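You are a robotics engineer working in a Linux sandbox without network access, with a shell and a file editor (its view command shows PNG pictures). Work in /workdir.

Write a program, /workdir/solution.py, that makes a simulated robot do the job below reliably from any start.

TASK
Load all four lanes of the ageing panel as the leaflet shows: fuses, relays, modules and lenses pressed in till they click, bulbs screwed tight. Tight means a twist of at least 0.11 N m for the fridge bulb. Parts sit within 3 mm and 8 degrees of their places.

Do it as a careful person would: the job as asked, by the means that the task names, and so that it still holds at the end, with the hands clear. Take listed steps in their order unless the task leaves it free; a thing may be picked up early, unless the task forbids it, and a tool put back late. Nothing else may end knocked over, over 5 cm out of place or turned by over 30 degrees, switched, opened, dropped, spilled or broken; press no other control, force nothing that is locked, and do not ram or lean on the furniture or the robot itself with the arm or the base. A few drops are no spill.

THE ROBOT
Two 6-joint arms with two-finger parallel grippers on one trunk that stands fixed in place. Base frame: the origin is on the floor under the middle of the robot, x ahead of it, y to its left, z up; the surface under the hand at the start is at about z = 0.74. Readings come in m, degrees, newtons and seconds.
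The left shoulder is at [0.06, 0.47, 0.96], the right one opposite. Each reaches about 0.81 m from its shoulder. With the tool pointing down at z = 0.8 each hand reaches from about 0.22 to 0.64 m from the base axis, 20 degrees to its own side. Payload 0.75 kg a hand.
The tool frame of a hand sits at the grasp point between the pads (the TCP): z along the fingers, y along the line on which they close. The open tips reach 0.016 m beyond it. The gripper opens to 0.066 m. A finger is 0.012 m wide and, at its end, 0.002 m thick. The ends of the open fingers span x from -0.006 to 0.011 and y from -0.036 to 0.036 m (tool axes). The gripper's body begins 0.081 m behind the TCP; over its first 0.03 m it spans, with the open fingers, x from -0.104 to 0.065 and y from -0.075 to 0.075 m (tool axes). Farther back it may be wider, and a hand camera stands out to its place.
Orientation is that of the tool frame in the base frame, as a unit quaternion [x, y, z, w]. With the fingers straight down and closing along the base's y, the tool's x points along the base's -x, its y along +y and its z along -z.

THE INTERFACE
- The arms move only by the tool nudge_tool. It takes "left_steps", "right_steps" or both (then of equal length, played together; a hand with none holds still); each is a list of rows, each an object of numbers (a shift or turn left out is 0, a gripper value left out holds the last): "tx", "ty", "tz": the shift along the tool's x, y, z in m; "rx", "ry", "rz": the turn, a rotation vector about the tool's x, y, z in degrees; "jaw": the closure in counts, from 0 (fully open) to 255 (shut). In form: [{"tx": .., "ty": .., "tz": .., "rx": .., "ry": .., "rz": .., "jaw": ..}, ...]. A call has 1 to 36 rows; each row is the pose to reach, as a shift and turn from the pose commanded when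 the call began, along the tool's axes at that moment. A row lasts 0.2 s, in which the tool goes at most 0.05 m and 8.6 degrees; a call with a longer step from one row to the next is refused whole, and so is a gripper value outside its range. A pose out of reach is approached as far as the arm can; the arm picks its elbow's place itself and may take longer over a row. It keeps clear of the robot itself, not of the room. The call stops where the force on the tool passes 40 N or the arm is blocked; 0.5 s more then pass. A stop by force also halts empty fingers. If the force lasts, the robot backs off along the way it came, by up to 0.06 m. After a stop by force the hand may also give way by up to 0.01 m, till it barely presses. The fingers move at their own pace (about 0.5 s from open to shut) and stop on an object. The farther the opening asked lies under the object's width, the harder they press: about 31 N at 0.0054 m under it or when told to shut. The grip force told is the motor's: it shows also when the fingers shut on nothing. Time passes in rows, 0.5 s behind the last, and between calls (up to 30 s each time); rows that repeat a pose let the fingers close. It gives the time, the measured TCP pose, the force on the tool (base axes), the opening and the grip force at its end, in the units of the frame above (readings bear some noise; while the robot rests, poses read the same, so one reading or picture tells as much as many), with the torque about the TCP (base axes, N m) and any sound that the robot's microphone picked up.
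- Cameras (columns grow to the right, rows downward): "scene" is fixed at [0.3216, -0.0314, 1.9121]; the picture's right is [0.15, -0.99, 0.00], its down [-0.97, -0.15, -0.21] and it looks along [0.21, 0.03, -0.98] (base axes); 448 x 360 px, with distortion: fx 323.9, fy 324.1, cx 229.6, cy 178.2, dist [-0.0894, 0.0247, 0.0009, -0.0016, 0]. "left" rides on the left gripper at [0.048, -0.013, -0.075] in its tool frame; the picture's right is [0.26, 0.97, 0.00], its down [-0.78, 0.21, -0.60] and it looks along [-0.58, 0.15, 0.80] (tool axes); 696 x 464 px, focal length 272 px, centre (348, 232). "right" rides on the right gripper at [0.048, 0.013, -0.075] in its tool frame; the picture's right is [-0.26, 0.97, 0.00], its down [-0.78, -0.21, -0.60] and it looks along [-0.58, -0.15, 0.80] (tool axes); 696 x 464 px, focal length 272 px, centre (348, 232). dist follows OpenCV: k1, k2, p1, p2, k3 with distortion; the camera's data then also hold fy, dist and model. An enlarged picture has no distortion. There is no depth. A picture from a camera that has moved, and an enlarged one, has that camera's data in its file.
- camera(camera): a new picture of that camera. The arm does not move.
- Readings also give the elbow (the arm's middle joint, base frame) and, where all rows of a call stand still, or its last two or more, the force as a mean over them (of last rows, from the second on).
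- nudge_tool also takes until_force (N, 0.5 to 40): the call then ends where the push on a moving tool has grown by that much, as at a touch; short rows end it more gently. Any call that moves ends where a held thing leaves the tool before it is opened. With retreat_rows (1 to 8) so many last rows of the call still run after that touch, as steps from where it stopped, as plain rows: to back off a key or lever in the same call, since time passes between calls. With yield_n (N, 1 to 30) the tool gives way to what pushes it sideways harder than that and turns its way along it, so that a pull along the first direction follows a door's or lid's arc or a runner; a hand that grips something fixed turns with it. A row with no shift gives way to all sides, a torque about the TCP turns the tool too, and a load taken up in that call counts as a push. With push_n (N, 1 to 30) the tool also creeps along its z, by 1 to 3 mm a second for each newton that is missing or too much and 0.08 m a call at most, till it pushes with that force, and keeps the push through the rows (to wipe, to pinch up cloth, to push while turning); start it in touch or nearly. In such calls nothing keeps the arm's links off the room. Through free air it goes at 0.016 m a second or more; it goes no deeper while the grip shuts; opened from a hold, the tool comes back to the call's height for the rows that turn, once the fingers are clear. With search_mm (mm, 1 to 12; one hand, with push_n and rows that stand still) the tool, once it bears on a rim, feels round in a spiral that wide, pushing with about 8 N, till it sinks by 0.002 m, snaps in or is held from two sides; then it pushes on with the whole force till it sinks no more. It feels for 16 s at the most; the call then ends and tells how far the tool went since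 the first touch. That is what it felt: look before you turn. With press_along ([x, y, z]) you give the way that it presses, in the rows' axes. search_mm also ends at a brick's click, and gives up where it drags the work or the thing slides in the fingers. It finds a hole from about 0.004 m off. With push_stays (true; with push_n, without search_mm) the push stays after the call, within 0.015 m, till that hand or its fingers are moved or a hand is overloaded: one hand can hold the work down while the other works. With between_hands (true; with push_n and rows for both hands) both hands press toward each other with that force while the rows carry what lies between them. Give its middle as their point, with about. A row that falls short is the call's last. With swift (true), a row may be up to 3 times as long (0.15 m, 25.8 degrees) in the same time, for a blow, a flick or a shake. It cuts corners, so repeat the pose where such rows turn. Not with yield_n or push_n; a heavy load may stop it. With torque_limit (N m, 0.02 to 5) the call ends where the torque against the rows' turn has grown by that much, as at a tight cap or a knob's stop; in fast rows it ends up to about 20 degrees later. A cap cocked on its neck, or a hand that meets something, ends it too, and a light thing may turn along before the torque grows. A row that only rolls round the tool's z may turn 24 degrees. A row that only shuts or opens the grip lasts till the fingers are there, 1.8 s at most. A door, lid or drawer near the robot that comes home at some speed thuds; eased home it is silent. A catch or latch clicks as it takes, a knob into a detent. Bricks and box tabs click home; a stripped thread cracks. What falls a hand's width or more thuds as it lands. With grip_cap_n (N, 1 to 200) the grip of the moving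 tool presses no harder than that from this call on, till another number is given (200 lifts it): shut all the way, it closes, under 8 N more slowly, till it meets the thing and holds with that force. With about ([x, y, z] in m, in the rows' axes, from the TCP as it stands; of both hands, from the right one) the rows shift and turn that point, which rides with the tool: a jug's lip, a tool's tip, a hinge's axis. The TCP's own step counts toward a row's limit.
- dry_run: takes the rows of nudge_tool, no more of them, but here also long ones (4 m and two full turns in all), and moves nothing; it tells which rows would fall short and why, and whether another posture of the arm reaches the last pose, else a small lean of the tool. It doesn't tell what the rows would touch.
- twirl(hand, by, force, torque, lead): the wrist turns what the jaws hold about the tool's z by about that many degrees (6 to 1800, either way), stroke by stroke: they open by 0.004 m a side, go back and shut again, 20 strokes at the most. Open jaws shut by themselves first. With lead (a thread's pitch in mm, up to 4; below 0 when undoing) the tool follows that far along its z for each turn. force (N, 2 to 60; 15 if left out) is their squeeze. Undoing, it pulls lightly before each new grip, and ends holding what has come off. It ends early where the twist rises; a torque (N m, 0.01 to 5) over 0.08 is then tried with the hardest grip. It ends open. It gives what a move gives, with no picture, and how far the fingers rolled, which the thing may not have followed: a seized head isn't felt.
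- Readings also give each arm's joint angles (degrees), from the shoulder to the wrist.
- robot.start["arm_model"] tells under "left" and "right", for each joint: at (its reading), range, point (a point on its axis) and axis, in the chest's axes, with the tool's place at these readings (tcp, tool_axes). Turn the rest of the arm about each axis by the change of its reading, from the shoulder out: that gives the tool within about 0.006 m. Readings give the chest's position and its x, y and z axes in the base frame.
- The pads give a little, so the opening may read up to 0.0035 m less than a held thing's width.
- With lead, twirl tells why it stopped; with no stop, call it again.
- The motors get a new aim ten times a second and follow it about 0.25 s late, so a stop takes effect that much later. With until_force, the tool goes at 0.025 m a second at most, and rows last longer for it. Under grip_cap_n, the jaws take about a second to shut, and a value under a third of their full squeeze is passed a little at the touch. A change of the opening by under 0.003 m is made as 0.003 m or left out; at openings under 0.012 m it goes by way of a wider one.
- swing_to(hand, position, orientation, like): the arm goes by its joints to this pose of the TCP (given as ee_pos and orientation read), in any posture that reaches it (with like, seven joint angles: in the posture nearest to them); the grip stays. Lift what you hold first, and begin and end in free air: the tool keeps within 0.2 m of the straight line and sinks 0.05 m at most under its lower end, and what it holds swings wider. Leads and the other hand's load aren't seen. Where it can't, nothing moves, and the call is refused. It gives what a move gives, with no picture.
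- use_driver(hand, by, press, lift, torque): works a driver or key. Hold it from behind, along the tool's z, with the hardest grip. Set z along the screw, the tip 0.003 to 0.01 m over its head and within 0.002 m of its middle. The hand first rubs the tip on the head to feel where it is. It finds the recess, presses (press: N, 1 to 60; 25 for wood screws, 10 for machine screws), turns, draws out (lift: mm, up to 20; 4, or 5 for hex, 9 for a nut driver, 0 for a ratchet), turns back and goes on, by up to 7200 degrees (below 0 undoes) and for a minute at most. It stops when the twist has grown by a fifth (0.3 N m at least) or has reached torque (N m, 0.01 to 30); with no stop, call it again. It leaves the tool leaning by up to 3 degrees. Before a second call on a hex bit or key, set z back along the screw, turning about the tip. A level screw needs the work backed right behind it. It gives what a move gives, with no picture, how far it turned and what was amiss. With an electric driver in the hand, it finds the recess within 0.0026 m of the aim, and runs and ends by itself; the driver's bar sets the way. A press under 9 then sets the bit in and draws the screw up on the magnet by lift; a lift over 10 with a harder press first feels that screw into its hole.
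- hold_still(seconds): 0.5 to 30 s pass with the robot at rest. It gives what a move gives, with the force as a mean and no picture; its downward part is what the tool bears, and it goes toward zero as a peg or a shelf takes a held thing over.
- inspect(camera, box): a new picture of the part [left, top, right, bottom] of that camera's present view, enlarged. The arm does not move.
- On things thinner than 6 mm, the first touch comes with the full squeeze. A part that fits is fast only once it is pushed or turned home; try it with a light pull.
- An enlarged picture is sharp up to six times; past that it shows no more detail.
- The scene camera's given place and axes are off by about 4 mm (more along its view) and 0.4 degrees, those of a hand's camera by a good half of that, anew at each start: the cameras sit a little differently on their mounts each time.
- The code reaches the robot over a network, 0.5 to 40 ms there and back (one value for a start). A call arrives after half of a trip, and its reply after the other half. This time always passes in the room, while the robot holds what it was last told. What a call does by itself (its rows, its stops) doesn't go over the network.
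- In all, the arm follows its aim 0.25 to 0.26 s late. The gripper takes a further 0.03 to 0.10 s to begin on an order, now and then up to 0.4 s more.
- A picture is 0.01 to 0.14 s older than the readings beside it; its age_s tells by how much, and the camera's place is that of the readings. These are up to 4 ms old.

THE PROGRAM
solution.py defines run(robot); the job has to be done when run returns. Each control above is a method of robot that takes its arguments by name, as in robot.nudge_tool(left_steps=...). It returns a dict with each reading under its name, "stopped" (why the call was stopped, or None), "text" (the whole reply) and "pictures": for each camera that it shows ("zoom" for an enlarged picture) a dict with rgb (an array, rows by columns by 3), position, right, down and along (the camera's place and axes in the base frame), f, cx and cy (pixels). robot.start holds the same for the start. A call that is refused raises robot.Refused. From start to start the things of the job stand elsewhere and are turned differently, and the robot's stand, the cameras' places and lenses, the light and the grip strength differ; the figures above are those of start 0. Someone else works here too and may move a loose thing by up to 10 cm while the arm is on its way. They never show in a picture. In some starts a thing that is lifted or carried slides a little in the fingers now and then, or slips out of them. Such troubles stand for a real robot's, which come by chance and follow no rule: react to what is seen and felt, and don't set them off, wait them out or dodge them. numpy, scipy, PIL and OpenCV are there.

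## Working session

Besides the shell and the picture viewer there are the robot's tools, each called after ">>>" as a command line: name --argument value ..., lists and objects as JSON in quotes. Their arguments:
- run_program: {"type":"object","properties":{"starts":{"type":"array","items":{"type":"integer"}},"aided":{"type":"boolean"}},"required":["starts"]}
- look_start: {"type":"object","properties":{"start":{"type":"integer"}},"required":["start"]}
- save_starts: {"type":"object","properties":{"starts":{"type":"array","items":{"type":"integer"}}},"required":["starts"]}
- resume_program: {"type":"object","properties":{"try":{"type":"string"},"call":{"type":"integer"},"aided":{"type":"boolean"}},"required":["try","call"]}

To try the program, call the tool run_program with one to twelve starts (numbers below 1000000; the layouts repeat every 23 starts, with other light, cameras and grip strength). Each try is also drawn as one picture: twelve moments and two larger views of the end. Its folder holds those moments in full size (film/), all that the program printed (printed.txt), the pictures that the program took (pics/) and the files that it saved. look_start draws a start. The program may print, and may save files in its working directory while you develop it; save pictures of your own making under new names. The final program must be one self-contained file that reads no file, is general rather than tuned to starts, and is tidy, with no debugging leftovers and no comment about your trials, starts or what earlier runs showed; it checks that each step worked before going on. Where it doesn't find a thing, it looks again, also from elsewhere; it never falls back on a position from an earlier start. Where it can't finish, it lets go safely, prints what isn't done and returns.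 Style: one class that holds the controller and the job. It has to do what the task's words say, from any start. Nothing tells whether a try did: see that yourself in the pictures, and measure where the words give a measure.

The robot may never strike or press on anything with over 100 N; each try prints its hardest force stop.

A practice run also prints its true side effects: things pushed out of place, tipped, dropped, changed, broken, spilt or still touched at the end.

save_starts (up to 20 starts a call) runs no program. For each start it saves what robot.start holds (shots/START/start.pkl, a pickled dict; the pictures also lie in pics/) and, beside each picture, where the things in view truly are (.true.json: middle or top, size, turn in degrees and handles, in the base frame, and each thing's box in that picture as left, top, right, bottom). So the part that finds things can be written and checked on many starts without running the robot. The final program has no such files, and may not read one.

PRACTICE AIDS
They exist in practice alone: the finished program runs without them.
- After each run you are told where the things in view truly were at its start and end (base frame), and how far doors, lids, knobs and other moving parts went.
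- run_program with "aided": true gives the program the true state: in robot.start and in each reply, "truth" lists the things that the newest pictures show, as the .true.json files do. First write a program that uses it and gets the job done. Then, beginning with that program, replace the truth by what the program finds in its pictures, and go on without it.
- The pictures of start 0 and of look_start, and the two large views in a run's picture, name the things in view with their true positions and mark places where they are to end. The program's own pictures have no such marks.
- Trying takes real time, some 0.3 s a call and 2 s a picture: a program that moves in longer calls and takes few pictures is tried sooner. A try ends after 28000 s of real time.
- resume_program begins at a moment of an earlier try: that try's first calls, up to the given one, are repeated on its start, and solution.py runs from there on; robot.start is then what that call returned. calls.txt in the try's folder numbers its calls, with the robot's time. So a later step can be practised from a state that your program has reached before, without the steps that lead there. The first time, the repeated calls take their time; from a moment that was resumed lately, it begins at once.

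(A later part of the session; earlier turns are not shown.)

>>> run_program --starts '[0,1,2,3,4,5]' --aided true

```text
start 0: the program ran to its end; ended at 2139 s after 1297 calls; force stops 8, the hardest at 44 N; side effects: none; picture: runs/037_start0/film.png
truly, at the start (base frame, m): banded fuse middle [0.544, 0.303, 0.753], turned 12.0 degrees; banded fuse middle [0.556, 0.247, 0.753], turned 12.0 degrees; banded fuse middle [0.567, 0.192, 0.753], turned 12.0 degrees; banded fuse middle [0.579, 0.133, 0.753], turned 12.0 degrees; blue relay middle [0.349, 0.263, 0.758], turned -117.0 degrees; black relay middle [0.361, 0.069, 0.758], turned -86.0 degrees; black relay middle [0.352, 0.02, 0.758], turned -123.0 degrees; blue relay middle [0.471, 0.199, 0.758], turned -109.0 degrees; chip module middle [0.446, -0.334, 0.746], turned -121.0 degrees; chip module middle [0.511, -0.371, 0.746], turned -100.0 degrees; chip module middle [0.393, -0.405, 0.746], turned -88.0 degrees; chip module middle [0.421, -0.515, 0.746], turned -80.0 degrees; clear lens middle [0.584, -0.338, 0.751], turned -86.0 degrees; orange lens middle [0.683, -0.37, 0.751], turned -106.0 degrees; clear lens middle [0.587, -0.444, 0.751], turned -91.0 degrees; orange lens middle [0.662, -0.528, 0.751], turned -76.0 degrees
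truly, at the end (base frame, m): banded fuse middle [0.521, 0.006, 0.775], turned -90.0 degrees; banded fuse middle [0.521, -0.066, 0.775], turned -90.0 degrees; banded fuse middle [0.521, -0.136, 0.775], turned -90.0 degrees; banded fuse middle [0.521, -0.205, 0.775], turned -90.0 degrees; blue relay middle [0.563, 0.006, 0.783], turned -89.0 degrees; black relay middle [0.563, -0.065, 0.782], turned -92.0 degrees; black relay middle [0.563, -0.135, 0.782], turned -88.0 degrees; blue relay middle [0.563, -0.204, 0.783], turned -89.0 degrees; chip module middle [0.469, -0.135, 0.771], turned -90.0 degrees; chip module middle [0.469, 0.005, 0.771], turned -90.0 degrees; clear lens middle [0.469, -0.134, 0.775], turned -90.0 degrees; orange lens middle [0.469, -0.205, 0.775], turned -90.0 degrees; clear lens middle [0.469, 0.006, 0.775], turned -90.0 degrees; orange lens middle [0.469, -0.065, 0.775], turned -91.0 degrees; fridge bulb middle [0.611, 0.005, 0.799], turned -155.0 degrees; fridge bulb middle [0.611, -0.065, 0.799], turned 177.0 degrees

start 1: the program ran to its end; ended at 2013 s after 1256 calls; force stops 3, the hardest at 52 N; side effects: none; picture: runs/037_start1/film.png
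truly, at the start (base frame, m): banded fuse middle [0.542, 0.314, 0.753], turned 12.0 degrees; banded fuse middle [0.554, 0.257, 0.753], turned 12.0 degrees; banded fuse middle [0.565, 0.202, 0.753], turned 12.0 degrees; banded fuse middle [0.578, 0.143, 0.753], turned 12.0 degrees; blue relay middle [0.44, 0.195, 0.758], turned -71.0 degrees; black relay middle [0.379, 0.057, 0.758], turned -88.0 degrees; black relay middle [0.423, 0.144, 0.758], turned -70.0 degrees; blue relay middle [0.384, 0.225, 0.758], turned -90.0 degrees; chip module middle [0.375, -0.322, 0.746], turned -53.0 degrees; chip module middle [0.394, -0.396, 0.746], turned -94.0 degrees; chip module middle [0.511, -0.327, 0.746], turned -92.0 degrees; chip module middle [0.407, -0.548, 0.746], turned -56.0 degrees; clear lens middle [0.594, -0.306, 0.751], turned -98.0 degrees; orange lens middle [0.716, -0.414, 0.751], turned -96.0 degrees; clear lens middle [0.594, -0.392, 0.751], turned -121.0 degrees; orange lens middle [0.629, -0.469, 0.751], turned -70.0 degrees
truly, at the end (base frame, m): banded fuse middle [0.521, 0.006, 0.775], turned -90.0 degrees; banded fuse middle [0.521, -0.066, 0.775], turned -90.0 degrees; banded fuse middle [0.521, -0.135, 0.775], turned -90.0 degrees; banded fuse middle [0.521, -0.206, 0.775], turned -90.0 degrees; blue relay middle [0.563, -0.205, 0.782], turned -88.0 degrees; black relay middle [0.563, -0.135, 0.783], turned -88.0 degrees; black relay middle [0.563, -0.065, 0.782], turned -91.0 degrees; blue relay middle [0.563, 0.006, 0.783], turned -89.0 degrees; chip module middle [0.469, -0.135, 0.771], turned -90.0 degrees; chip module middle [0.469, 0.005, 0.771], turned -91.0 degrees; clear lens middle [0.469, -0.135, 0.775], turned -91.0 degrees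; orange lens middle [0.469, -0.065, 0.776], turned -90.0 degrees; clear lens middle [0.469, 0.005, 0.775], turned -89.0 degrees; orange lens middle [0.469, -0.205, 0.776], turned -90.0 degrees; fridge bulb middle [0.611, 0.005, 0.799], turned -167.0 degrees; fridge bulb middle [0.611, -0.065, 0.799], turned 179.0 degrees

start 2: the program ran to its end; ended at 1074 s after 736 calls; force stops 3, the hardest at 255 N; side effects: none; picture: runs/037_start2/film.png
truly, at the start (base frame, m): banded fuse middle [0.538, 0.327, 0.753], turned 3.0 degrees; banded fuse middle [0.542, 0.269, 0.753], turned 3.0 degrees; banded fuse middle [0.545, 0.213, 0.753], turned 3.0 degrees; banded fuse middle [0.549, 0.153, 0.753], turned 3.0 degrees; blue relay middle [0.393, 0.329, 0.758], turned -84.0 degrees; black relay middle [0.402, 0.157, 0.758], turned -88.0 degrees; black relay middle [0.447, 0.096, 0.758], turned -69.0 degrees; blue relay middle [0.473, 0.194, 0.758], turned -103.0 degrees; chip module middle [0.504, -0.331, 0.746], turned -111.0 degrees; chip module middle [0.435, -0.288, 0.746], turned -109.0 degrees; chip module middle [0.457, -0.389, 0.746], turned -103.0 degrees; chip module middle [0.499, -0.514, 0.746], turned -124.0 degrees; clear lens middle [0.631, -0.289, 0.751], turned -73.0 degrees; orange lens middle [0.703, -0.359, 0.751], turned -107.0 degrees; clear lens middle [0.572, -0.413, 0.751], turned -68.0 degrees; orange lens middle [0.723, -0.481, 0.751], turned -101.0 degrees
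truly, at the end (base frame, m): banded fuse middle [0.521, 0.006, 0.775], turned -90.0 degrees; banded fuse middle [0.521, -0.065, 0.775], turned -90.0 degrees; banded fuse middle [0.521, -0.135, 0.775], turned -90.0 degrees; banded fuse middle [0.521, -0.205, 0.776], turned -90.0 degrees; blue relay middle [0.563, 0.005, 0.783], turned -89.0 degrees; black relay middle [0.563, -0.065, 0.782], turned -92.0 degrees; black relay middle [0.563, -0.135, 0.782], turned -91.0 degrees; blue relay middle [0.563, -0.205, 0.783], turned -89.0 degrees; chip module middle [0.469, -0.135, 0.771], turned -90.0 degrees; chip module middle [0.469, -0.065, 0.771], turned -90.0 degrees; chip module middle [0.469, 0.005, 0.771], turned -91.0 degrees; clear lens middle [0.637, -0.293, 0.758], turned -72.0 degrees; orange lens middle [0.469, -0.205, 0.775], turned -91.0 degrees; clear lens middle [0.586, -0.394, 0.758], turned -53.0 degrees; orange lens middle [0.723, -0.481, 0.751], turned -101.0 degrees; fridge bulb middle [0.636, 0.23, 0.776], turned -76.0 degrees
ABORT pick

start 3: the program ran to its end; ended at 846 s after 614 calls; force stops 8, the hardest at 48 N; side effects: none; picture: runs/037_start3/film.png
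truly, at the start (base frame, m): banded fuse middle [0.543, 0.304, 0.753], turned 7.0 degrees; banded fuse middle [0.55, 0.247, 0.753], turned 7.0 degrees; banded fuse middle [0.557, 0.191, 0.753], turned 7.0 degrees; banded fuse middle [0.564, 0.131, 0.753], turned 7.0 degrees; blue relay middle [0.398, 0.282, 0.758], turned -78.0 degrees; black relay middle [0.372, 0.081, 0.758], turned -88.0 degrees; black relay middle [0.468, 0.095, 0.758], turned -92.0 degrees; blue relay middle [0.486, 0.158, 0.758], turned -60.0 degrees; chip module middle [0.506, -0.333, 0.746], turned -73.0 degrees; chip module middle [0.435, -0.415, 0.746], turned -92.0 degrees; chip module middle [0.512, -0.42, 0.746], turned -66.0 degrees; chip module middle [0.391, -0.471, 0.746], turned -60.0 degrees; clear lens middle [0.596, -0.341, 0.751], turned -86.0 degrees; orange lens middle [0.683, -0.355, 0.751], turned -71.0 degrees; clear lens middle [0.657, -0.43, 0.751], turned -79.0 degrees; orange lens middle [0.576, -0.488, 0.751], turned -61.0 degrees
truly, at the end (base frame, m): banded fuse middle [0.521, 0.005, 0.775], turned -90.0 degrees; banded fuse middle [0.521, -0.066, 0.775], turned -90.0 degrees; banded fuse middle [0.521, -0.136, 0.775], turned -90.0 degrees; banded fuse middle [0.521, -0.206, 0.775], turned -90.0 degrees; blue relay middle [0.563, 0.006, 0.783], turned -89.0 degrees; black relay middle [0.563, -0.135, 0.782], turned -89.0 degrees; black relay middle [0.563, -0.065, 0.782], turned -90.0 degrees; blue relay middle [0.563, -0.205, 0.783], turned -88.0 degrees; chip module middle [0.469, -0.135, 0.771], turned -90.0 degrees; chip module middle [0.469, 0.005, 0.771], turned -90.0 degrees; clear lens middle [0.469, -0.136, 0.775], turned -90.0 degrees; orange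 lens middle [0.47, -0.205, 0.775], turned -90.0 degrees; clear lens middle [0.657, -0.43, 0.751], turned -79.0 degrees; orange lens middle [0.469, -0.065, 0.775], turned -90.0 degrees; fridge bulb middle [0.632, 0.352, 0.776], turned -78.0 degrees; fridge bulb middle [0.644, 0.295, 0.776], turned -78.0 degrees
ABORT home

start 4: the program ran to its end; ended at 1947 s after 1215 calls; force stops 5, the hardest at 45 N; side effects: none; picture: runs/037_start4/film.png
truly, at the start (base frame, m): banded fuse middle [0.567, 0.3, 0.753], turned -10.0 degrees; banded fuse middle [0.557, 0.243, 0.753], turned -10.0 degrees; banded fuse middle [0.548, 0.188, 0.753], turned -10.0 degrees; banded fuse middle [0.538, 0.129, 0.753], turned -10.0 degrees; blue relay middle [0.35, 0.166, 0.758], turned -101.0 degrees; black relay middle [0.416, 0.111, 0.758], turned -119.0 degrees; black relay middle [0.47, 0.097, 0.758], turned -75.0 degrees; blue relay middle [0.428, 0.226, 0.758], turned -121.0 degrees; chip module middle [0.442, -0.306, 0.746], turned -62.0 degrees; chip module middle [0.41, -0.417, 0.746], turned -59.0 degrees; chip module middle [0.521, -0.37, 0.746], turned -77.0 degrees; chip module middle [0.473, -0.553, 0.746], turned -119.0 degrees; clear lens middle [0.603, -0.3, 0.751], turned -74.0 degrees; orange lens middle [0.672, -0.466, 0.751], turned -104.0 degrees; clear lens middle [0.59, -0.382, 0.751], turned -89.0 degrees; orange lens middle [0.462, -0.484, 0.751], turned -79.0 degrees
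truly, at the end (base frame, m): banded fuse middle [0.521, 0.006, 0.775], turned -90.0 degrees; banded fuse middle [0.521, -0.066, 0.775], turned -90.0 degrees; banded fuse middle [0.521, -0.135, 0.775], turned -90.0 degrees; banded fuse middle [0.521, -0.205, 0.776], turned -90.0 degrees; blue relay middle [0.562, -0.205, 0.782], turned -89.0 degrees; black relay middle [0.563, -0.135, 0.782], turned -88.0 degrees; black relay middle [0.563, -0.065, 0.782], turned -92.0 degrees; blue relay middle [0.563, 0.006, 0.783], turned -89.0 degrees; chip module middle [0.469, -0.135, 0.771], turned -90.0 degrees; chip module middle [0.469, 0.005, 0.771], turned -90.0 degrees; clear lens middle [0.469, -0.135, 0.775], turned -90.0 degrees; orange lens middle [0.469, -0.065, 0.776], turned -90.0 degrees; clear lens middle [0.469, 0.005, 0.775], turned -90.0 degrees; orange lens middle [0.469, -0.205, 0.776], turned -90.0 degrees; fridge bulb middle [0.611, 0.005, 0.799], turned -166.0 degrees; fridge bulb middle [0.611, -0.065, 0.799], turned -165.0 degrees

start 5: the program ran to its end; ended at 1882 s after 1168 calls; force stops 4, the hardest at 62 N; side effects: none; picture: runs/037_start5/film.png
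truly, at the start (base frame, m): banded fuse middle [0.571, 0.308, 0.753], turned -3.0 degrees; banded fuse middle [0.568, 0.25, 0.753], turned -3.0 degrees; banded fuse middle [0.565, 0.195, 0.753], turned -3.0 degrees; banded fuse middle [0.562, 0.135, 0.753], turned -3.0 degrees; blue relay middle [0.447, 0.3, 0.758], turned -97.0 degrees; black relay middle [0.396, 0.142, 0.758], turned -109.0 degrees; black relay middle [0.441, 0.099, 0.758], turned -98.0 degrees; blue relay middle [0.369, 0.202, 0.758], turned -95.0 degrees; chip module middle [0.429, -0.309, 0.746], turned -55.0 degrees; chip module middle [0.375, -0.391, 0.746], turned -115.0 degrees; chip module middle [0.475, -0.455, 0.746], turned -54.0 degrees; chip module middle [0.47, -0.389, 0.746], turned -55.0 degrees; clear lens middle [0.658, -0.335, 0.751], turned -76.0 degrees; orange lens middle [0.692, -0.431, 0.751], turned -113.0 degrees; clear lens middle [0.557, -0.381, 0.751], turned -92.0 degrees; orange lens middle [0.527, -0.521, 0.751], turned -107.0 degrees
truly, at the end (base frame, m): banded fuse middle [0.521, 0.006, 0.775], turned -90.0 degrees; banded fuse middle [0.521, -0.065, 0.775], turned -90.0 degrees; banded fuse middle [0.521, -0.136, 0.775], turned -90.0 degrees; banded fuse middle [0.521, -0.206, 0.775], turned -90.0 degrees; blue relay middle [0.563, 0.006, 0.783], turned -89.0 degrees; black relay middle [0.563, -0.065, 0.782], turned -88.0 degrees; black relay middle [0.563, -0.135, 0.782], turned -89.0 degrees; blue relay middle [0.563, -0.204, 0.783], turned -89.0 degrees; chip module middle [0.469, -0.135, 0.771], turned -90.0 degrees; chip module middle [0.469, 0.005, 0.771], turned -90.0 degrees; clear lens middle [0.469, 0.005, 0.776], turned -90.0 degrees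; orange lens middle [0.47, -0.205, 0.775], turned -90.0 degrees; clear lens middle [0.469, -0.135, 0.776], turned -90.0 degrees; orange lens middle [0.47, -0.065, 0.775], turned -90.0 degrees; fridge bulb middle [0.611, 0.005, 0.799], turned -163.0 degrees; fridge bulb middle [0.611, -0.065, 0.799], turned 173.0 degrees
```

```bash
cd /workdir; python3 dev/brief.py 37:0 0 80 420
```

```text
== fuse 3
  #53 l c13.9 12/40>0 -90/40: f(0.91,0.85) [0.0 -0.8 6.7]
  #76 r c4.0 90/35>3 90/35: f(0.90,0.88) [0.1 0.6 5.8] SNAP p12:6.2 H(0.95|0.1 0.2 -0.1|1 -0 0)
== fuse 2
  #97 l c13.8 12/40>0 -90/40: f(0.94,0.92) [0.1 -0.6 6.1]
  #119 r c3.9 89/40>2 90/40: f(0.95,0.93) [-0.1 -0.6 6.6] p12:2.6 p20:1.0 NOTE tilt -0.1 H(0.94|0.0 -0.9 4.5|-0 2 0) p12:0.9 SNAP p20:6.0 H(0.86|0.1 -0.5 -0.2|0 -0 0)
== fuse 1
  #155 l c13.9 12/40>0 -90/40: f(0.93,0.90) [0.0 0.3 6.2]
  #175 r c4.0 90/40>1 90/40: f(0.94,0.92) [-0.1 0.0 6.3] SNAP p12:6.1 H(0.91|-0.1 -0.5 0.4|-1 -1 0)
== fuse 0
  #200 l c3.9 12/35>0 -90/35: f(0.96,0.89) [-0.1 0.4 6.0] SNAP p12:6.5 H(0.90|0.1 0.3 -0.0|-1 1 -0)
== blue relay 3
  #220 l c9.1 -112/20>None -60/20: f(1.00,0.82) f(0.98,0.81)
  #235 r c1.5 120/20>3 90/20: f(0.83,0.86) [0.1 0.6 6.5] p12:3.1 SNAP p20:3.3 H(0.98|0.1 -0.3 1.1|-5 -0 0)
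== black relay 2
  #259 r c2.3 57/25>2 90/25: f(0.91,0.59) [0.6 0.4 7.3] p12:4.0 SNAP p20:4.2 H(0.88|-0.6 -0.5 1.0|-1 3 1)
== black relay 1
  #281 r c4.1 3/40>1 -0/40: f(0.94,0.85) h(0.93|-0,0,-0|-1,-6,-1) [0.4 0.1 6.2] p12:3.3 SNAP p20:3.9 H(0.90|1.3 -0.3 -0.7|3 -2 -1)
== blue relay 0
  #303 l c15.3 -116/15>None -90/15: f(0.95,0.82) f(0.97,0.78)
  #318 l c7.7 -0/50>0 -0/50: f(0.91,0.71) [0.8 0.0 7.2] p12:3.6 SNAP p20:3.5 H(0.98|-0.6 0.3 1.1|-2 3 0)
== module 3
  #342 r c2.0 -31/10>3 -0/10: f(0.99,0.99) [0.3 0.6 4.6] SNAP p12:4.3 H(1.00|-0.8 -0.0 1.8|-0 1 -0)
== module 2
  #363 r c2.0 -10/10>2 -0/10: f(0.99,0.99) [-0.5 -0.2 2.0] SNAP p12:1.6 H(0.97|-0.4 -0.0 1.2|-0 0 0)
== module 1
  #386 r c2.7 2/10>1 -0/10: f(0.99,0.99) [-0.6 -0.2 1.9] p12:0.4 SNAP p20:2.0 H(0.99|-0.6 0.0 1.4|0 1 -0)
== module 0
  #406 r c5.7 100/25>0 90/25: f(1.00,0.99) [-0.5 -0.3 3.5] SNAP p12:3.0 H(0.98|-0.2 -0.4 1.0|1 0 0)
== orange lens 3
  #426 r c2.8 -15/25>3 -0/25: f(1.00,1.00) [1.6 0.8 5.8] [1.2 -0.6 4.2] [-0.3 -0.6 4.6] p12:4.6 p20:0.1 H(1.00|-0.2 0.1 0.6|-0 -0 0) p12:0.4 p20:0.5 p27:0.7 FSTOP p33:-0.0 H(1.00|0.0 0.2 0.6|-0 -0 -0) p12:0.2 p20:0.3 p27:0.4 FSTOP p33:-0.9 H(1.00|-0.4 -0.4 0.6|-0 -0 0)
== clear lens 2
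  #493 r c2.4 4/15>2 -0/15: f(1.00,1.00) [-1.7 0.2 4.3] [-0.9 -0.6 1.0] p12:1.1 p20:0.3 H(0.99|-0.7 -0.5 0.4|-0 -0 0) p12:0.3 p20:0.2 p27:0.3 FSTOP p33:-0.1 H(1.00|-0.8 -0.5 0.5|0 -0 0) p12:0.3 p20:0.3 p27:0.4 FSTOP p33:0.0 H(1.00|-0.2 0.6 0.5|0 -0 0)
== orange lens 1
  #551 r c2.5 14/20>1 -0/20: f(0.99,1.00) [-0.2 1.9 5.8] [1.1 -1.1 5.2] p12:2.9 p20:0.9 H(0.99|2.3 0.1 2.9|-0 5 1) p12:0.4 p20:0.4 p27:0.4 FSTOP p33:0.1 H(1.00|1.5 0.1 3.2|0 5 1) p12:3.1 p20:3.1 p27:3.1 FSTOP p33:2.7 H(1.00|0.1 -0.0 0.7|-0 0 -1)
== clear lens 0
  #607 r c4.5 88/30>0 90/30: f(1.00,1.00) [1.7 -0.1 5.9] [1.4 -0.1 5.7] [0.5 0.3 5.5] p12:0.9 [-0.2 0.3 5.2] p12:5.3 p20:0.3 H(1.00|0.3 -0.1 0.2|0 1 0) p12:0.4 p20:0.6 p27:0.6 FSTOP p33:0.1 H(0.99|0.1 0.4 0.0|0 0 0) p12:0.3 p20:0.4 p27:0.4 FSTOP p33:-0.0 H(1.00|0.0 0.4 0.2|0 1 0)
== bulb 3
  #677 l c18.4 0/50>0 -30/50: f(0.90,0.88) [-0.4 -0.0 8.1]
  #700 r c6.4 44/50>3 -15/50: f(0.89,0.88) [-1.7 0.8 9.4] stroke right 25 [ 70. -20.] z7.91/0.09 z7.41/0.11 z6.83/0.09 z5.97/0.07 z5.18/0.06 z4.51/0.06 z3.78/0.09 z3.3/0.06 z2.45/0.11 z1.71/0.05 z1.07/0.07 z0.24/0.16 z-0.3/0.27 z-0.44/0.28
== bulb 2
  #810 l c18.4 15/50>0 -30/50: f(0.88,0.88) [-0.5 0.7 10.2]
  #831 r c6.4 45/49>2 -0/50: f(0.88,0.89) [-0.8 0.2 8.6] stroke right 35 [ 75. -15.] z7.7/0.17 z7.19/0.15 z6.51/0.13 z5.84/0.16 z5.15/0.13 z4.51/0.14 z3.89/0.16 z3.15/0.12 z2.49/0.13 z1.79/0.18 z1.05/0.13 z0.42/0.27 z-0.31/0.25 z-0.44/0.21 z-0.4/0.18 z-0.5/0.25 z-0.33/0.22 z-0.41/0.18 z-0.34/0.3 z-0.43/0.16 z-0.31/0.22 z-0.41/0.3
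== bulb 1
  #993 l c18.4 15/50>0 -30/50: f(0.91,0.91) [-0.2 0.4 8.8]
  #1013 r c6.4 45/49>1 15/50: f(0.83,0.84) [-0.3 0.0 8.1] stroke right 40 [70. 0.] z7.9/0.2 z7.41/0.18 z6.93/0.05 z6.4/0.14 z5.87/0.17 z5.1/0.18 z4.81/0.14 z4.15/-0.01 z3.73/0.17 z3.19/0.16 z2.54/0.16 z2.11/0.18 z1.42/0.15 z1.04/0.16 z0.44/0.19 z-0.06/0.42 z-0.32/0.4
== bulb 0
  #1141 l c6.0 30/50>0 -30/50: f(0.87,0.88) [-0.1 -0.1 8.8] stroke left 50 [-20. -65.] z8.39/0.12 z8.04/0.1 z7.66/0.18 z7.3/0.12 z6.96/0.05 z6.61/0.11 z6.25/0.19 z5.86/0.16 z5.48/0.12 z5.12/0.18 z4.73/0.14 z4.43/0.16 z4.08/0.13 z3.77/0.13 z3.29/0.17 z3.02/0.11 z2.62/0.15 z2.33/0.13 z1.94/0.13 z1.51/0.1 z1.29/0.15 z0.9/0.06 z0.57/0.13 z0.21/0.35 z-0.05/0.35
```

```bash
cd /workdir && python3 dev/brief.py 37:2 0 80 300 | tail -32; echo; python3 dev/brief.py 37:3 0 80 300 | tail -26; grep -h "stopped in" runs/037_start*/dev.txt | sed -E 's/stops so far.*\/ stopped/stopped/; s/\(the readings.*//; s/M .* w/w/' | cut -c1-170
```

```text
  #177 l c14.5 4/40>0 -90/40: f(0.94,0.91) [0.1 -0.1 6.3]
  #195 r c4.8 90/40>2 90/40: f(0.96,0.95) h(0.95|-0,-1,3|-0,-0,0) [-0.1 1.4 6.1] [-0.1 0.7 6.2] SNAP p12:6.6 H(0.93|-0.0 0.4 0.0|0 -1 0)
== fuse 1
  #221 l c14.8 4/40>0 -90/40: f(0.94,0.93) [0.0 -1.2 6.3]
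  #244 r c5.0 90/40>1 90/40: f(0.93,0.91) [-0.2 0.1 6.5] SNAP p12:6.6 H(0.90|-0.1 -0.4 0.3|0 0 0)
== fuse 0
  #264 l c4.9 4/35>0 -90/35: f(0.97,0.94) [-0.0 -1.4 6.3] [0.0 -0.5 5.9] SNAP p12:6.3 H(0.90|0.0 0.3 0.0|-0 -1 -0)
== blue relay 3
  #293 l c9.1 -103/15>None -90/15: f(0.97,0.82) f(0.98,0.83)
  #307 r c1.6 89/20>3 90/20: f(0.97,0.85) [-0.1 0.2 6.8] p12:3.4 SNAP p20:3.5 H(0.99|-0.7 -0.7 1.3|-1 2 1)
== black relay 2
  #332 r c6.0 21/45>2 0/45: f(0.95,0.71) [1.0 0.1 6.7] p12:5.4 SNAP p20:1.5 H(0.99|0.7 0.4 -0.6|3 -0 2)
== black relay 1
  #354 l c11.0 -87/15>None -90/15: f(0.91,0.76) f(0.91,0.75)
  #369 r c3.5 1/35>1 0/35: f(0.91,0.87) [-1.2 0.5 7.7] [-1.5 1.1 8.2] [3.3 0.7 8.5] [-1.1 1.0 8.0] [-0.4 0.8 6.9] p12:4.2 SNAP p20:3.0 H(0.97|0.2 0.7 -0.1|2 -6 -0)
== blue relay 0
  #425 l c11.4 5/45>0 0/45: f(0.95,0.84) [0.8 -0.1 7.8] p12:3.9 p20:2.6 H(0.98|0.7 0.8 1.5|-2 1 1) SNAP p12:0.6 H(0.97|-1.8 -0.3 2.0|-2 1 2)
== module 3
  #458 r c2.0 -18/10>3 0/10: f(1.00,1.00) [1.5 0.9 5.3] [-0.0 -0.1 1.9] p12:0.3 SNAP p20:0.9 H(0.98|-0.0 -0.2 0.6|-0 -0 -0)
== module 2
  #486 r c2.0 -20/10>2 0/10: f(1.00,0.99) [0.3 -0.0 1.6] p12:0.3 SNAP p20:1.2 H(0.99|-0.1 -0.1 0.7|-0 -0 -0)
== module 1
  #507 r c2.2 -12/15>1 0/15: f(0.99,0.99) [-0.3 -0.4 1.8] SNAP p12:1.3 H(1.00|-0.2 -0.0 0.7|-0 -0 0)
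== module 0
  #526 r c4.3 -34/30>0 0/30: f(0.97,0.90) [0.3 0.7 4.2] SNAP p12:3.7 H(0.99|-0.4 0.1 0.9|-0 -0 -1)
== orange lens 3
  #546 r c3.7 -16/35>3 0/35: f(1.00,1.00) [0.5 1.7 5.5] [-0.5 -0.8 0.5] p12:0.3 p20:0.0 H(1.00|0.3 0.3 0.4|-0 -1 -0) p12:0.4 p20:0.4 FSTOP p27:0.1 H(1.00|0.1 -0.5 0.4|-0 -0 -0) p12:0.3 p20:0.3 FSTOP p27:-5.0 H(1.00|-0.4 -0.1 0.3|0 -1 -1)
== clear lens 2
  #600 r c2.5 17/20>2 0/20: f(1.00,1.00) TROUBLE pick
  #645 r c2.4 22/15>2 0/15: f(0.99,0.99) FSTOP TROUBLE pick
  #695 r c3.6 18/20>2 0/20: f(0.60,0.57) TROUBLE pick
  #734 r c3.6 18/20>2 0/20: f(0.60,0.58) TROUBLE pick NOTE ABORT pick

  #167 r c3.7 90/35>1 90/35: f(0.97,0.96) [-0.1 0.6 6.3] SNAP p12:6.7 H(0.91|-0.0 -0.4 -0.1|1 -3 0)
== fuse 0
  #187 l c4.3 7/35>0 -90/35: f(0.96,0.93) [0.1 -0.5 6.2] SNAP p12:6.2 H(0.91|0.0 -0.2 -0.1|-1 -1 -0)
== blue relay 3
  #209 l c9.0 -61/15>None -90/15: f(0.97,0.88) f(0.97,0.84)
  #224 r c1.5 90/15>3 90/15: f(0.99,0.87) [-1.9 0.2 8.3] [0.1 -0.1 7.2] p12:3.7 SNAP p20:3.2 H(0.97|-0.7 -0.8 1.9|-3 2 1)
== black relay 2
  #252 r c2.3 92/30>2 90/30: f(0.89,0.74) [0.2 0.7 6.5] p12:3.6 p20:2.4 H(0.78|-1.5 -1.9 5.6|-2 -1 2) SNAP p12:3.4 H(0.95|-0.5 -0.3 -0.1|2 3 1)
== black relay 1
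  #285 r c6.6 88/50>1 90/50: f(0.90,0.71) h(0.98|0,2,-1|-7,1,-1) [-0.1 0.1 6.8] p12:3.6 p20:2.0 H(0.90|-0.4 -0.1 3.3|5 -3 1) p12:2.5 p20:3.6 p27:3.9 FSTOP p33:2.8 H(0.96|0.9 -0.3 1.5|9 1 -0) SNAP p12:3.6 H(0.88|0.2 1.1 -0.1|3 -1 1)
== blue relay 0
  #328 l c10.4 12/50>0 -0/50: f(0.95,0.84) [0.7 0.3 7.3] p12:3.8 SNAP p20:3.3 H(0.96|1.3 0.9 0.4|-3 0 0)
== module 3
  #350 r c2.0 17/10>3 -0/10: f(1.00,1.00) [-0.2 -0.2 1.8] p12:0.6 SNAP p20:1.6 H(0.95|-0.5 -0.1 1.3|-0 0 -0)
== module 2
  #376 r c2.0 -2/10>2 -0/10: f(0.98,0.98) [-0.6 1.6 5.5] [-0.1 -0.1 1.6] SNAP p12:1.1 H(0.98|-0.5 -0.1 1.3|-0 0 -0)
== module 1
  #408 r c2.1 24/15>1 -0/15: f(0.99,0.99) [-0.1 1.9 5.3] [-1.3 0.2 4.1] [-0.3 -0.3 1.8] SNAP p12:1.6 H(0.97|-0.3 -0.1 0.8|-0 -0 -0)
== module 0
  #449 r c5.6 30/25>0 -0/25: f(0.99,0.98) [-0.6 -0.2 1.9] SNAP p12:1.6 H(1.00|-0.3 0.1 0.8|-0 -0 -0)
== orange lens 3
  #476 r c2.7 19/25>3 -0/25: f(1.00,1.00) [0.6 1.3 5.6] [-0.8 -0.7 0.8] p12:0.6 p20:0.1 H(1.00|-0.4 -0.4 0.4|-0 -0 -0) FSTOP p12:0.1 p20:0.2 p27:0.3 FSTOP p33:-1.7 H(1.00|0.2 -0.6 0.5|-0 -0 0) p12:0.3 p20:0.5 FSTOP p27:0.0 H(1.00|0.3 0.1 0.5|-0 -0 0)
== clear lens 2
  #535 r c2.4 4/15>2 -0/15: f(1.00,1.00) [-0.7 -0.5 0.2] p12:0.3 p20:0.1 H(0.99|-0.5 -0.5 0.2|0 -0 -0) p12:0.2 p20:0.4 p27:0.5 FSTOP p33:-0.1 H(1.00|0.2 -0.5 0.3|0 -0 -0) FSTOP p12:0.3 p20:0.4 p27:0.5 FSTOP p33:-0.1 H(1.00|0.2 -0.6 0.3|0 -0 -0)
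== orange lens 1
  #578 r c2.4 28/15>1 -0/15: f(1.00,0.96) [-0.7 -0.5 1.4] p12:1.0 p20:0.2 H(1.00|0.3 0.4 0.6|0 0 0) p12:0.4 p20:0.5 p27:0.6 FSTOP p33:-0.2 H(0.80|-3.5 0.1 2.3|1 -11 -0) TROUBLE home NOTE ABORT home
   #477 nu r 6  t 709.0 p 468.9 -199.2 807.5 F 0 0 0 w 5.2 0.2 stopped in row 6 (right hand): the force on the tool passed its limit at 43 N 
   #490 nu r 6  t 724.9 p 470.2 -197.3 808.2 F 0 0 0 w 4.3 0.1 stopped in row 5 (right hand): the force on the tool passed its limit at 41 N 
   #537 nu r 6  t 779.8 p 471.9 -131.5 807.1 F -2 -2 2 w 5.2 0.0 stopped in row 5 (right hand): the force on the tool passed its limit at 42 N 
   #548 nu r 6  t 793.9 p 473.0 -129.4 807.2 F -3 -4 1 w 4.6 0.6 stopped in row 5 (right hand): the force on the tool passed its limit at 42 N 
   #593 nu r 6  t 851.5 p 473.0 -58.2 811.4 F -1 -1 2 w 5.2 0.3 stopped in row 6 (right hand): the force on the tool passed its limit at 44 N 
   #604 nu r 6  t 865.8 p 470.9 -59.8 808.9 F 1 0 0 w 4.3 0.0 stopped in row 6 (right hand): the force on the tool passed its limit at 44 N 
   #662 nu r 6  t 936.1 p 466.8 9.8 807.2 F -3 -3 3 w 4.9 0.5 stopped in row 6 (right hand): the force on the tool passed its limit at 44 N 
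   #674 nu r 6  t 951.9 p 465.5 10.4 807.3 F -3 -4 4 w 3.5 0.2 stopped in row 6 (right hand): the force on the tool passed its limit at 44 N 
   #502 nu r 6  t 745.7 p 471.1 -129.8 808.2 F 2 1 0 w 4.3 0.1 stopped in row 6 (right hand): the force on the tool passed its limit at 41 N 
   #588 nu r 6  t 848.8 p 465.4 12.5 814.4 F -2 -2 3 w 5.0 0.2 stopped in row 5 (right hand): the force on the tool passed its limit at 47 N 
   #602 nu r 6  t 864.6 p 465.5 12.5 813.3 F -3 -4 2 w 4.3 0.1 stopped in row 6 (right hand): the force on the tool passed its limit at 52 N 
   #586 nu r 6  t 827.8 p 472.7 -207.3 805.2 F -1 -1 2 w 5.4 0.1 stopped in row 6 (right hand): the force on the tool passed its limit at 46 N 
   #597 nu r 6  t 841.4 p 475.8 -208.8 810.2 F 0 0 2 w 4.8 0.1 stopped in row 5 (right hand): the force on the tool passed its limit at 255 N 
   #654 nu r 2  t 928.9 p 566.8 -399.0 756.4 F -4 -1 4 w 47.0 0.0 stopped in row 2 (right hand): the force on the tool passed its limit at 114 N 
   #317 nu r 6  t 452.4 p 575.4 -86.0 827.7 F -1 -2 3 w 4.0 0.9 stopped in row 5 (right hand): the force on the tool passed its limit at 48 N 
   #516 nu r 5  t 718.9 p 470.1 -209.8 805.1 F -1 0 3 w 4.9 0.1 stopped in row 5 (right hand): the force on the tool passed its limit at 40 N 
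   #520 nu r 6  t 725.5 p 471.6 -208.9 806.9 F -2 -1 2 w 5.1 0.1 stopped in row 5 (right hand): the force on the tool passed its limit at 40 N 
   #532 nu r 6  t 740.0 p 468.5 -202.6 805.2 F -4 -3 5 w 4.2 0.2 stopped in row 6 (right hand): the force on the tool passed its limit at 44 N 
   #564 nu r 6  t 781.1 p 473.2 -136.9 805.5 F -2 -2 2 w 4.9 0.1 stopped in row 6 (right hand): the force on the tool passed its limit at 41 N 
   #571 nu r 5  t 788.6 p 472.4 -137.4 805.4 F 2 2 4 w 4.2 0.0 stopped in row 4 (right hand): the force on the tool passed its limit at 40 N 
   #575 nu r 6  t 795.2 p 472.5 -137.5 805.5 F -3 -2 3 w 4.2 0.0 stopped in row 5 (right hand): the force on the tool passed its limit at 41 N 
   #610 nu r 6  t 842.9 p 475.4 -66.3 805.8 F 1 0 0 w 5.1 0.2 stopped in row 5 (right hand): the force on the tool passed its limit at 43 N 
   #313 nu r 6  t 435.7 p 563.2 -139.3 822.1 F -1 0 2 w 3.8 0.2 stopped in row 6 (right hand): the force on the tool passed its limit at 45 N 
   #540 nu r 6  t 759.6 p 476.1 -138.9 805.7 F 1 1 2 w 5.2 0.1 stopped in row 4 (right hand): the force on the tool passed its limit at 41 N 
   #551 nu r 6  t 773.6 p 473.4 -139.2 804.6 F 2 2 0 w 4.2 0.1 stopped in row 5 (right hand): the force on the tool passed its limit at 43 N 
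   #606 nu r 6  t 847.2 p 471.6 0.9 804.5 F 0 0 3 w 5.2 0.1 stopped in row 6 (right hand): the force on the tool passed its limit at 42 N 
   #619 nu r 6  t 863.7 p 470.9 0.9 804.7 F 1 1 0 w 4.4 0.0 stopped in row 6 (right hand): the force on the tool passed its limit at 40 N 
   #453 nu r 6  t 658.6 p 470.7 -214.8 803.4 F 1 -1 0 w 5.3 0.1 stopped in row 2 (right hand): the force on the tool passed its limit at 40 N 
   #464 nu r 6  t 672.9 p 470.5 -215.7 803.0 F -4 -2 5 w 4.6 0.0 stopped in row 6 (right hand): the force on the tool passed its limit at 46 N 
   #548 nu r 6  t 774.2 p 471.9 -69.9 804.4 F -2 -1 0 w 5.3 0.0 stopped in row 6 (right hand): the force on the tool passed its limit at 62 N 
   #560 nu r 6  t 789.1 p 474.9 -70.2 804.0 F -1 -1 4 w 4.6 0.1 stopped in row 6 (right hand): the force on the tool passed its limit at 45 N 
```

```bash
cd /workdir && for s in 1 4 5; do echo "## $s"; python3 dev/brief.py 37:$s 0 90 330 | sed -n '/orange lens 3/,$p'; done; ls -l --time-style=full-iso runs/037_start*/dev.txt runs/037_start*/solution.py runs/037_start*/film.png | awk '{print $7,$9}'; for s in 0 1 2 3 4 5; do ls runs/037_start$s/pics/*.png | wc -l; done
```

```text
## 1
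== orange lens 3
  #429 r c2.4 19/15>3 -1/15: f(0.99,0.96) [-0.4 -0.4 1.8] p12:1.1 SNAP p20:0.7 H(1.00|-0.2 -0.0 0.8|-0 0 -0)
== clear lens 2
  #453 r c2.4 -9/15>2 -1/15: f(1.00,1.00) [0.6 0.1 5.1] p12:3.0 p20:0.3 H(1.00|1.9 0.2 2.8|0 5 0) p12:0.4 p20:0.7 p27:1.0 p33:1.1 H(1.00|1.5 -0.1 3.0|0 5 -0) p12:0.7 p20:3.5 p27:3.7 FSTOP p33:1.7 H(0.99|-0.1 -0.1 0.4|-0 -0 -1)
== orange lens 1
  #505 r c3.1 -7/30>1 -1/30: f(1.00,1.00) [0.5 1.0 5.7] p12:1.4 [-0.4 -0.4 1.7] SNAP p12:1.6 H(1.00|-0.2 -0.0 0.6|0 -0 0)
== clear lens 0
  #539 r c3.6 -31/30>0 -1/30: f(1.00,1.00) [-0.1 1.4 6.5] [-0.1 1.1 6.4] [-0.6 -0.5 1.0] p12:0.4 p20:0.4 H(1.00|-0.7 0.1 0.3|0 -0 1) p12:0.4 p20:0.5 p27:0.6 FSTOP p33:-6.9 H(1.00|-0.3 0.5 0.4|0 -0 0) p12:0.5 p20:0.8 FSTOP p27:-5.7 H(1.00|0.0 0.2 0.2|0 -0 1)
== bulb 3
  #605 l c18.3 -15/50>0 -46/50: f(0.77,0.78) [0.1 0.2 10.9]
  #626 r c5.8 43/45>3 -31/45: f(0.79,0.73) h(0.82|0,-0,1|-4,-5,-0) [-0.8 0.8 8.8] stroke right 25 [ 70. -20.] z8.07/0.04 z7.47/0.09 z6.76/0.07 z6.13/0.04 z5.31/0.08 z4.68/0.02 z4.03/0.05 z3.36/0.09 z2.59/0.06 z1.82/0.04 z1.24/0.12 z0.38/0.23 z-0.26/0.34
== bulb 2
  #761 l c18.2 -0/50>0 -46/50: f(0.78,0.77) [0.7 -0.1 12.8] [-0.2 0.1 9.2]
  #789 r c6.0 43/45>2 -1/45: f(0.75,0.79) [0.5 -0.0 7.6] stroke right 30 [ 75. -15.] z7.9/0.1 z7.21/0.1 z6.5/0.08 z5.74/0.12 z5.26/0.12 z4.54/0.13 z3.7/0.13 z3.12/0.14 z2.28/0.07 z1.54/0.07 z0.95/0.09 z0.36/0.28 z-0.36/0.26 z-0.33/0.27
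== bulb 1
  #926 l c18.2 15/50>0 -46/50: f(0.83,0.82) [-0.1 -0.2 10.6]
  #947 r c6.1 28/50>1 14/50: f(0.76,0.77) [-0.1 0.0 8.0] stroke right 40 [75. -5.] z8.11/0.14 z7.5/0.14 z6.97/0.17 z6.3/0.15 z5.69/0.15 z4.99/0.15 z4.45/0.12 z3.76/0.12 z3.17/0.13 z2.58/0.1 z2.01/0.1 z1.33/0.11 z0.73/0.16 z0.12/0.46 z-0.26/0.42
== bulb 0
  #1089 l c6.1 15/50>0 -46/50: f(0.89,0.88) [-0.3 -0.1 9.0] stroke left 55 [-15. -65.] z7.92/0.15 z7.76/0.23 z7.34/0.18 z6.96/0.2 z6.54/0.17 z6.15/0.18 z5.74/0.16 z5.35/0.16 z5.03/0.17 z4.56/0.18 z4.17/0.22 z3.8/0.24 z3.41/0.2 z3.02/0.19 z2.59/0.2 z2.08/0.28 z1.78/0.23 z1.42/0.22 z1.06/0.25 z0.7/0.24 z0.26/0.2 z-0.14/0.49 z-0.62
## 4
== orange lens 3
  #488 r c2.5 11/10>3 0/10: f(1.00,0.84) [-0.1 0.0 1.6] SNAP p12:1.3 H(1.00|-0.2 0.0 0.8|-0 0 -0)
== clear lens 2
  #509 r c2.4 16/15>2 0/15: f(1.00,1.00) [-0.5 -0.5 0.5] p12:0.6 p20:0.1 H(1.00|-0.1 -0.3 0.3|0 -0 -0) p12:0.2 p20:0.2 p27:0.3 FSTOP p33:-1.4 H(1.00|-0.4 -0.2 0.2|0 -0 1) p12:0.1 p20:0.2 p27:0.2 FSTOP p33:-0.3 H(1.00|-0.2 0.1 0.4|0 -0 0)
== orange lens 1
  #554 r c2.5 -14/20>1 0/20: f(1.00,1.00) [-0.3 -0.6 2.8] SNAP p12:2.5 H(1.00|-0.2 0.0 0.6|0 -0 -0)
== clear lens 0
  #576 r c4.4 1/25>0 0/25: f(0.99,0.99) [-0.5 -0.5 2.2] p12:2.0 p20:0.3 H(1.00|-0.6 0.5 0.1|-0 -0 -0) p12:0.2 p20:0.4 p27:0.3 FSTOP p33:-0.2 H(1.00|-0.5 -0.3 0.1|0 -0 0) p12:0.2 p20:0.3 p27:0.3 FSTOP p33:-0.6 H(1.00|0.1 0.4 0.2|0 -0 0)
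== bulb 3
  #622 l c18.5 -15/45>0 -45/45: f(0.83,0.86) [-0.4 0.1 8.0]
  #646 r c6.2 45/50>3 -30/50: f(0.80,0.82) [-1.4 1.1 9.2] stroke right 25 [ 70. -20.] z8.14/0.1 z7.55/0.06 z6.86/0.15 z6.08/0.07 z5.48/0.1 z4.76/0.1 z4.03/0.08 z3.27/0.05 z2.64/0.01 z1.96/0.08 z1.27/0.1 z0.28/0.27 z-0.15/0.24
== bulb 2
  #749 l c18.2 -0/50>0 -30/50: f(0.91,0.91) [1.4 -1.4 14.8] [-0.6 0.0 7.9]
  #779 r c6.3 45/50>2 0/50: f(0.94,0.92) [0.1 0.1 8.4] stroke right 35 [ 75. -15.] z8.02/0.15 z7.38/0.19 z6.68/0.16 z6.12/0.16 z5.37/0.18 z4.68/0.17 z3.98/0.16 z3.22/0.13 z2.55/0.14 z1.74/0.13 z1.17/0.14 z0.71/0.26 z-0.1/0.4 z-0.34/0.33
== bulb 1
  #901 l c18.2 15/50>0 -30/50: f(0.91,0.90) [-0.5 -0.1 9.3]
  #921 r c6.2 45/50>1 15/50: f(0.91,0.92) [-0.4 -0.1 8.0] stroke right 40 [70. 0.] z7.98/0.16 z7.46/0.17 z6.95/0.14 z6.37/0.19 z5.91/0.06 z5.33/0.14 z4.82/0.13 z4.15/0.12 z3.6/0.18 z3.14/0.16 z2.66/0.12 z2.15/0.15 z1.47/0.19 z1.01/0.16 z0.5/0.19 z-0.03/0.41 z-0.28/0.3
== bulb 0
  #1064 l c5.9 15/45>0 -45/45: f(0.92,0.91) [-0.6 0.3 8.9] stroke left 50 [-15. -65.] z7.82/0.24 z7.78/0.18 z7.25/0.2 z6.85/0.16 z6.46/0.18 z6.0/0.2 z5.62/0.18 z5.23/0.21 z4.85/0.16 z4.85/0.18 z4.06/0.2 z4.02/0.24 z3.31/0.15 z3.01/0.18 z2.84/0.18 z2.13/0.14 z1.74/0.18 z1.74/0.19 z1.33/0.19 z0.92/0.17 z0.09/0.2 z0.15/0.52 z-0.12/
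## 5
== orange lens 3
  #427 r c3.0 -23/30>3 0/30: f(1.00,1.00) [-0.2 -0.7 0.9] p12:1.1 p20:0.1 H(1.00|0.3 -0.7 0.5|-0 -0 0) FSTOP p12:-0.2 H(1.00|0.1 -0.2 0.3|-0 -0 0) p12:0.3 p20:0.3 p27:0.3 FSTOP p33:0.1 H(1.00|0.4 0.2 0.3|-0 -0 0)
== clear lens 2
  #467 r c2.4 -2/15>2 0/15: f(1.00,1.00) [0.3 -1.1 4.8] p12:1.2 p20:2.2 H(1.00|-0.1 0.0 1.4|-0 -0 -1) SNAP p12:1.6 H(1.00|-0.1 -0.1 0.3|0 -0 -0)
== orange lens 1
  #500 r c2.4 -17/15>1 0/15: f(1.00,0.99) [1.2 -0.9 5.1] [1.4 -0.9 5.1] [0.7 0.6 5.4] p12:2.9 p20:0.3 H(1.00|1.6 0.6 2.8|0 5 -0) p12:0.3 p20:0.4 FSTOP p27:2.4 H(1.00|-0.3 0.5 0.4|0 0 0) p12:0.2 p20:0.2 FSTOP p27:0.1 H(1.00|0.4 0.1 0.4|0 -0 0)
== clear lens 0
  #563 r c3.8 14/30>0 0/30: f(1.00,1.00) [0.6 0.4 5.3] SNAP p12:4.8 H(1.00|-0.0 0.2 0.2|0 -0 0)
== bulb 3
  #582 l c18.4 -15/50>0 -30/50: f(0.87,0.87) [-0.4 -0.0 8.0]
  #606 r c6.3 44/49>3 60/50: f(0.79,0.82) [0.1 0.2 7.6] stroke right 25 [ 70. -20.] z8.3/0.09 z7.67/0.06 z6.9/0.12 z6.09/0.08 z5.52/0.08 z4.88/0.06 z4.1/0.11 z3.29/0.1 z2.61/0.06 z1.97/0.07 z1.25/0.08 z0.46/0.24 z-0.23/0.31
== bulb 2
  #702 l c18.1 -0/50>0 -30/50: f(0.90,0.91) [-0.1 0.5 10.2]
  #726 r c6.2 45/49>2 0/50: f(0.92,0.91) [-0.4 0.1 8.1] stroke right 35 [ 75. -15.] z7.84/0.1 z7.19/0.1 z6.64/0.12 z5.81/0.13 z5.13/0.07 z4.39/0.14 z3.75/0.08 z3.16/0.15 z2.3/0.13 z1.67/0.15 z1.1/0.11 z0.35/0.27 z-0.39/0.3 z-0.52/0.23 z-0.33/0.28
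== bulb 1
  #847 l c18.1 15/50>0 -30/50: f(0.90,0.92) [-0.1 -0.0 7.8]
  #869 r c6.3 44/49>1 15/50: f(0.87,0.87) [-0.0 -0.0 7.8] stroke right 40 [70. 0.] z8.06/0.19 z7.54/0.12 z7.05/0.11 z6.52/0.16 z5.9/0.14 z5.46/0.09 z4.86/0.15 z4.25/0.09 z3.74/0.11 z3.23/0.12 z2.76/0.15 z2.19/0.13 z1.58/0.09 z1.09/0.11 z0.52/0.13 z0.03/0.44 z-0.29/0.49
== bulb 0
  #996 l c5.9 15/45>0 -45/45: f(0.89,0.89) [0.5 -0.7 13.8] [1.6 -1.7 15.5] [-0.1 0.1 9.0] stroke left 50 [-15. -65.] z8.24/0.2 z7.71/0.14 z7.24/0.19 z6.91/0.18 z6.47/0.16 z6.1/0.15 z5.68/0.15 z5.31/0.16 z4.92/0.16 z4.5/0.14 z4.13/0.2 z3.72/0.16 z3.31/0.19 z2.95/0.2 z2.41/0.18 z2.17/0.18 z1.8/0.15 z1.28/0.14 z0.89/0.19 z0.5/0.18 
08:18:38.775926900 runs/037_start0/dev.txt
00:00:00.000000000 runs/037_start0/film.png
07:53:39.683898282 runs/037_start0/solution.py
08:16:31.454936004 runs/037_start1/dev.txt
00:00:00.000000000 runs/037_start1/film.png
07:53:40.122885883 runs/037_start1/solution.py
08:08:10.206917684 runs/037_start2/dev.txt
00:00:00.000000000 runs/037_start2/film.png
07:53:52.669281368 runs/037_start2/solution.py
08:04:55.674910574 runs/037_start3/dev.txt
00:00:00.000000000 runs/037_start3/film.png
07:53:52.761252793 runs/037_start3/solution.py
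08:16:13.508988738 runs/037_start4/dev.txt
00:00:00.000000000 runs/037_start4/film.png
07:53:40.249477419 runs/037_start4/solution.py
08:15:32.020946161 runs/037_start5/dev.txt
00:00:00.000000000 runs/037_start5/film.png
07:53:39.452943176 runs/037_start5/solution.py
292
264
257
167
277
270
```

```bash
cd /workdir && grep -l "lens" runs/0[0-3]*/dev.txt | tr '\n' ' '; for r in runs/02[5-9]* runs/03[0-4]*; do grep -q "PLAN.*lens" $r/dev.txt && { echo; echo $r; grep -A60 "PLAN.*lens" $r/dev.txt | grep "PLAN\|off \|pressed\|snap\|home" | sed -E 's/ +/ /g' | cut -c1-150 | head -40; }; done
```

```text
runs/013_start0/dev.txt runs/021_start101/dev.txt runs/021_start102/dev.txt runs/021_start103/dev.txt runs/021_start104/dev.txt runs/021_start105/dev.txt runs/021_start106/dev.txt runs/021_start32/dev.txt runs/021_start37/dev.txt runs/022_start0/dev.txt runs/025_start0/dev.txt runs/029_start0/dev.txt runs/035_start0/dev.txt runs/035_start1/dev.txt runs/035_start2/dev.txt runs/035_start3/dev.txt runs/037_start0/dev.txt runs/037_start1/dev.txt runs/037_start2/dev.txt runs/037_start3/dev.txt runs/037_start4/dev.txt runs/037_start5/dev.txt 
runs/029_start0
PLAN clear lens right cost 2.4 from [ 0.578 -0.34 0.751] yaw 4 lean 15 q [16, 42, 85, -6, 38, 16] to 2 [ 0.467 -0.137 0.775] yaw -0 lean 15 q [44, 40,
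 off [ 2.63 1.7 6.32 -0.5 1.22 -0.29]
 off [ 1.07 1.01 6.41 -0.84 0.81 0.44]
PLAN clear lens right cost 4.5 from [ 0.582 -0.447 0.751] yaw 89 lean 30 q [-8, 52, 70, 31, 66, -112] to 0 [0.467 0.003 0.776] yaw 90 lean 30 q [43, 5
 off [ 0.6 2.36 6.31 -1.5 -0.7 -0.82]
 off [ 0.73 0.13 6.56 -0.63 0.06 -0.86]
 pressed 12 [ 0.42 0.17 -0.42 -0.08 -0.03 -0.18]
 pressed 20 [ 0.51 0.21 -0.8 -0.51 -0.47 -0.04]
 pressed 27 [-0.03 0.32 -1.75 -0.78 -0.8 0.29]
 pressed 33 [ 0.18 -0.01 -3.25 -1.46 -1.42 0.79]
 off [ 0.63 0.38 6.3 -0.72 0.73 0.2 ]
 pressed 12 [-0.04 0.26 -0.14 -0.1 -0.25 0.02]
 pressed 20 [-0.14 0.33 -0.31 -0.59 -0.36 -0.17]
 pressed 27 [-0.38 0.48 -0.64 -0.69 -0.61 -0.16]
```

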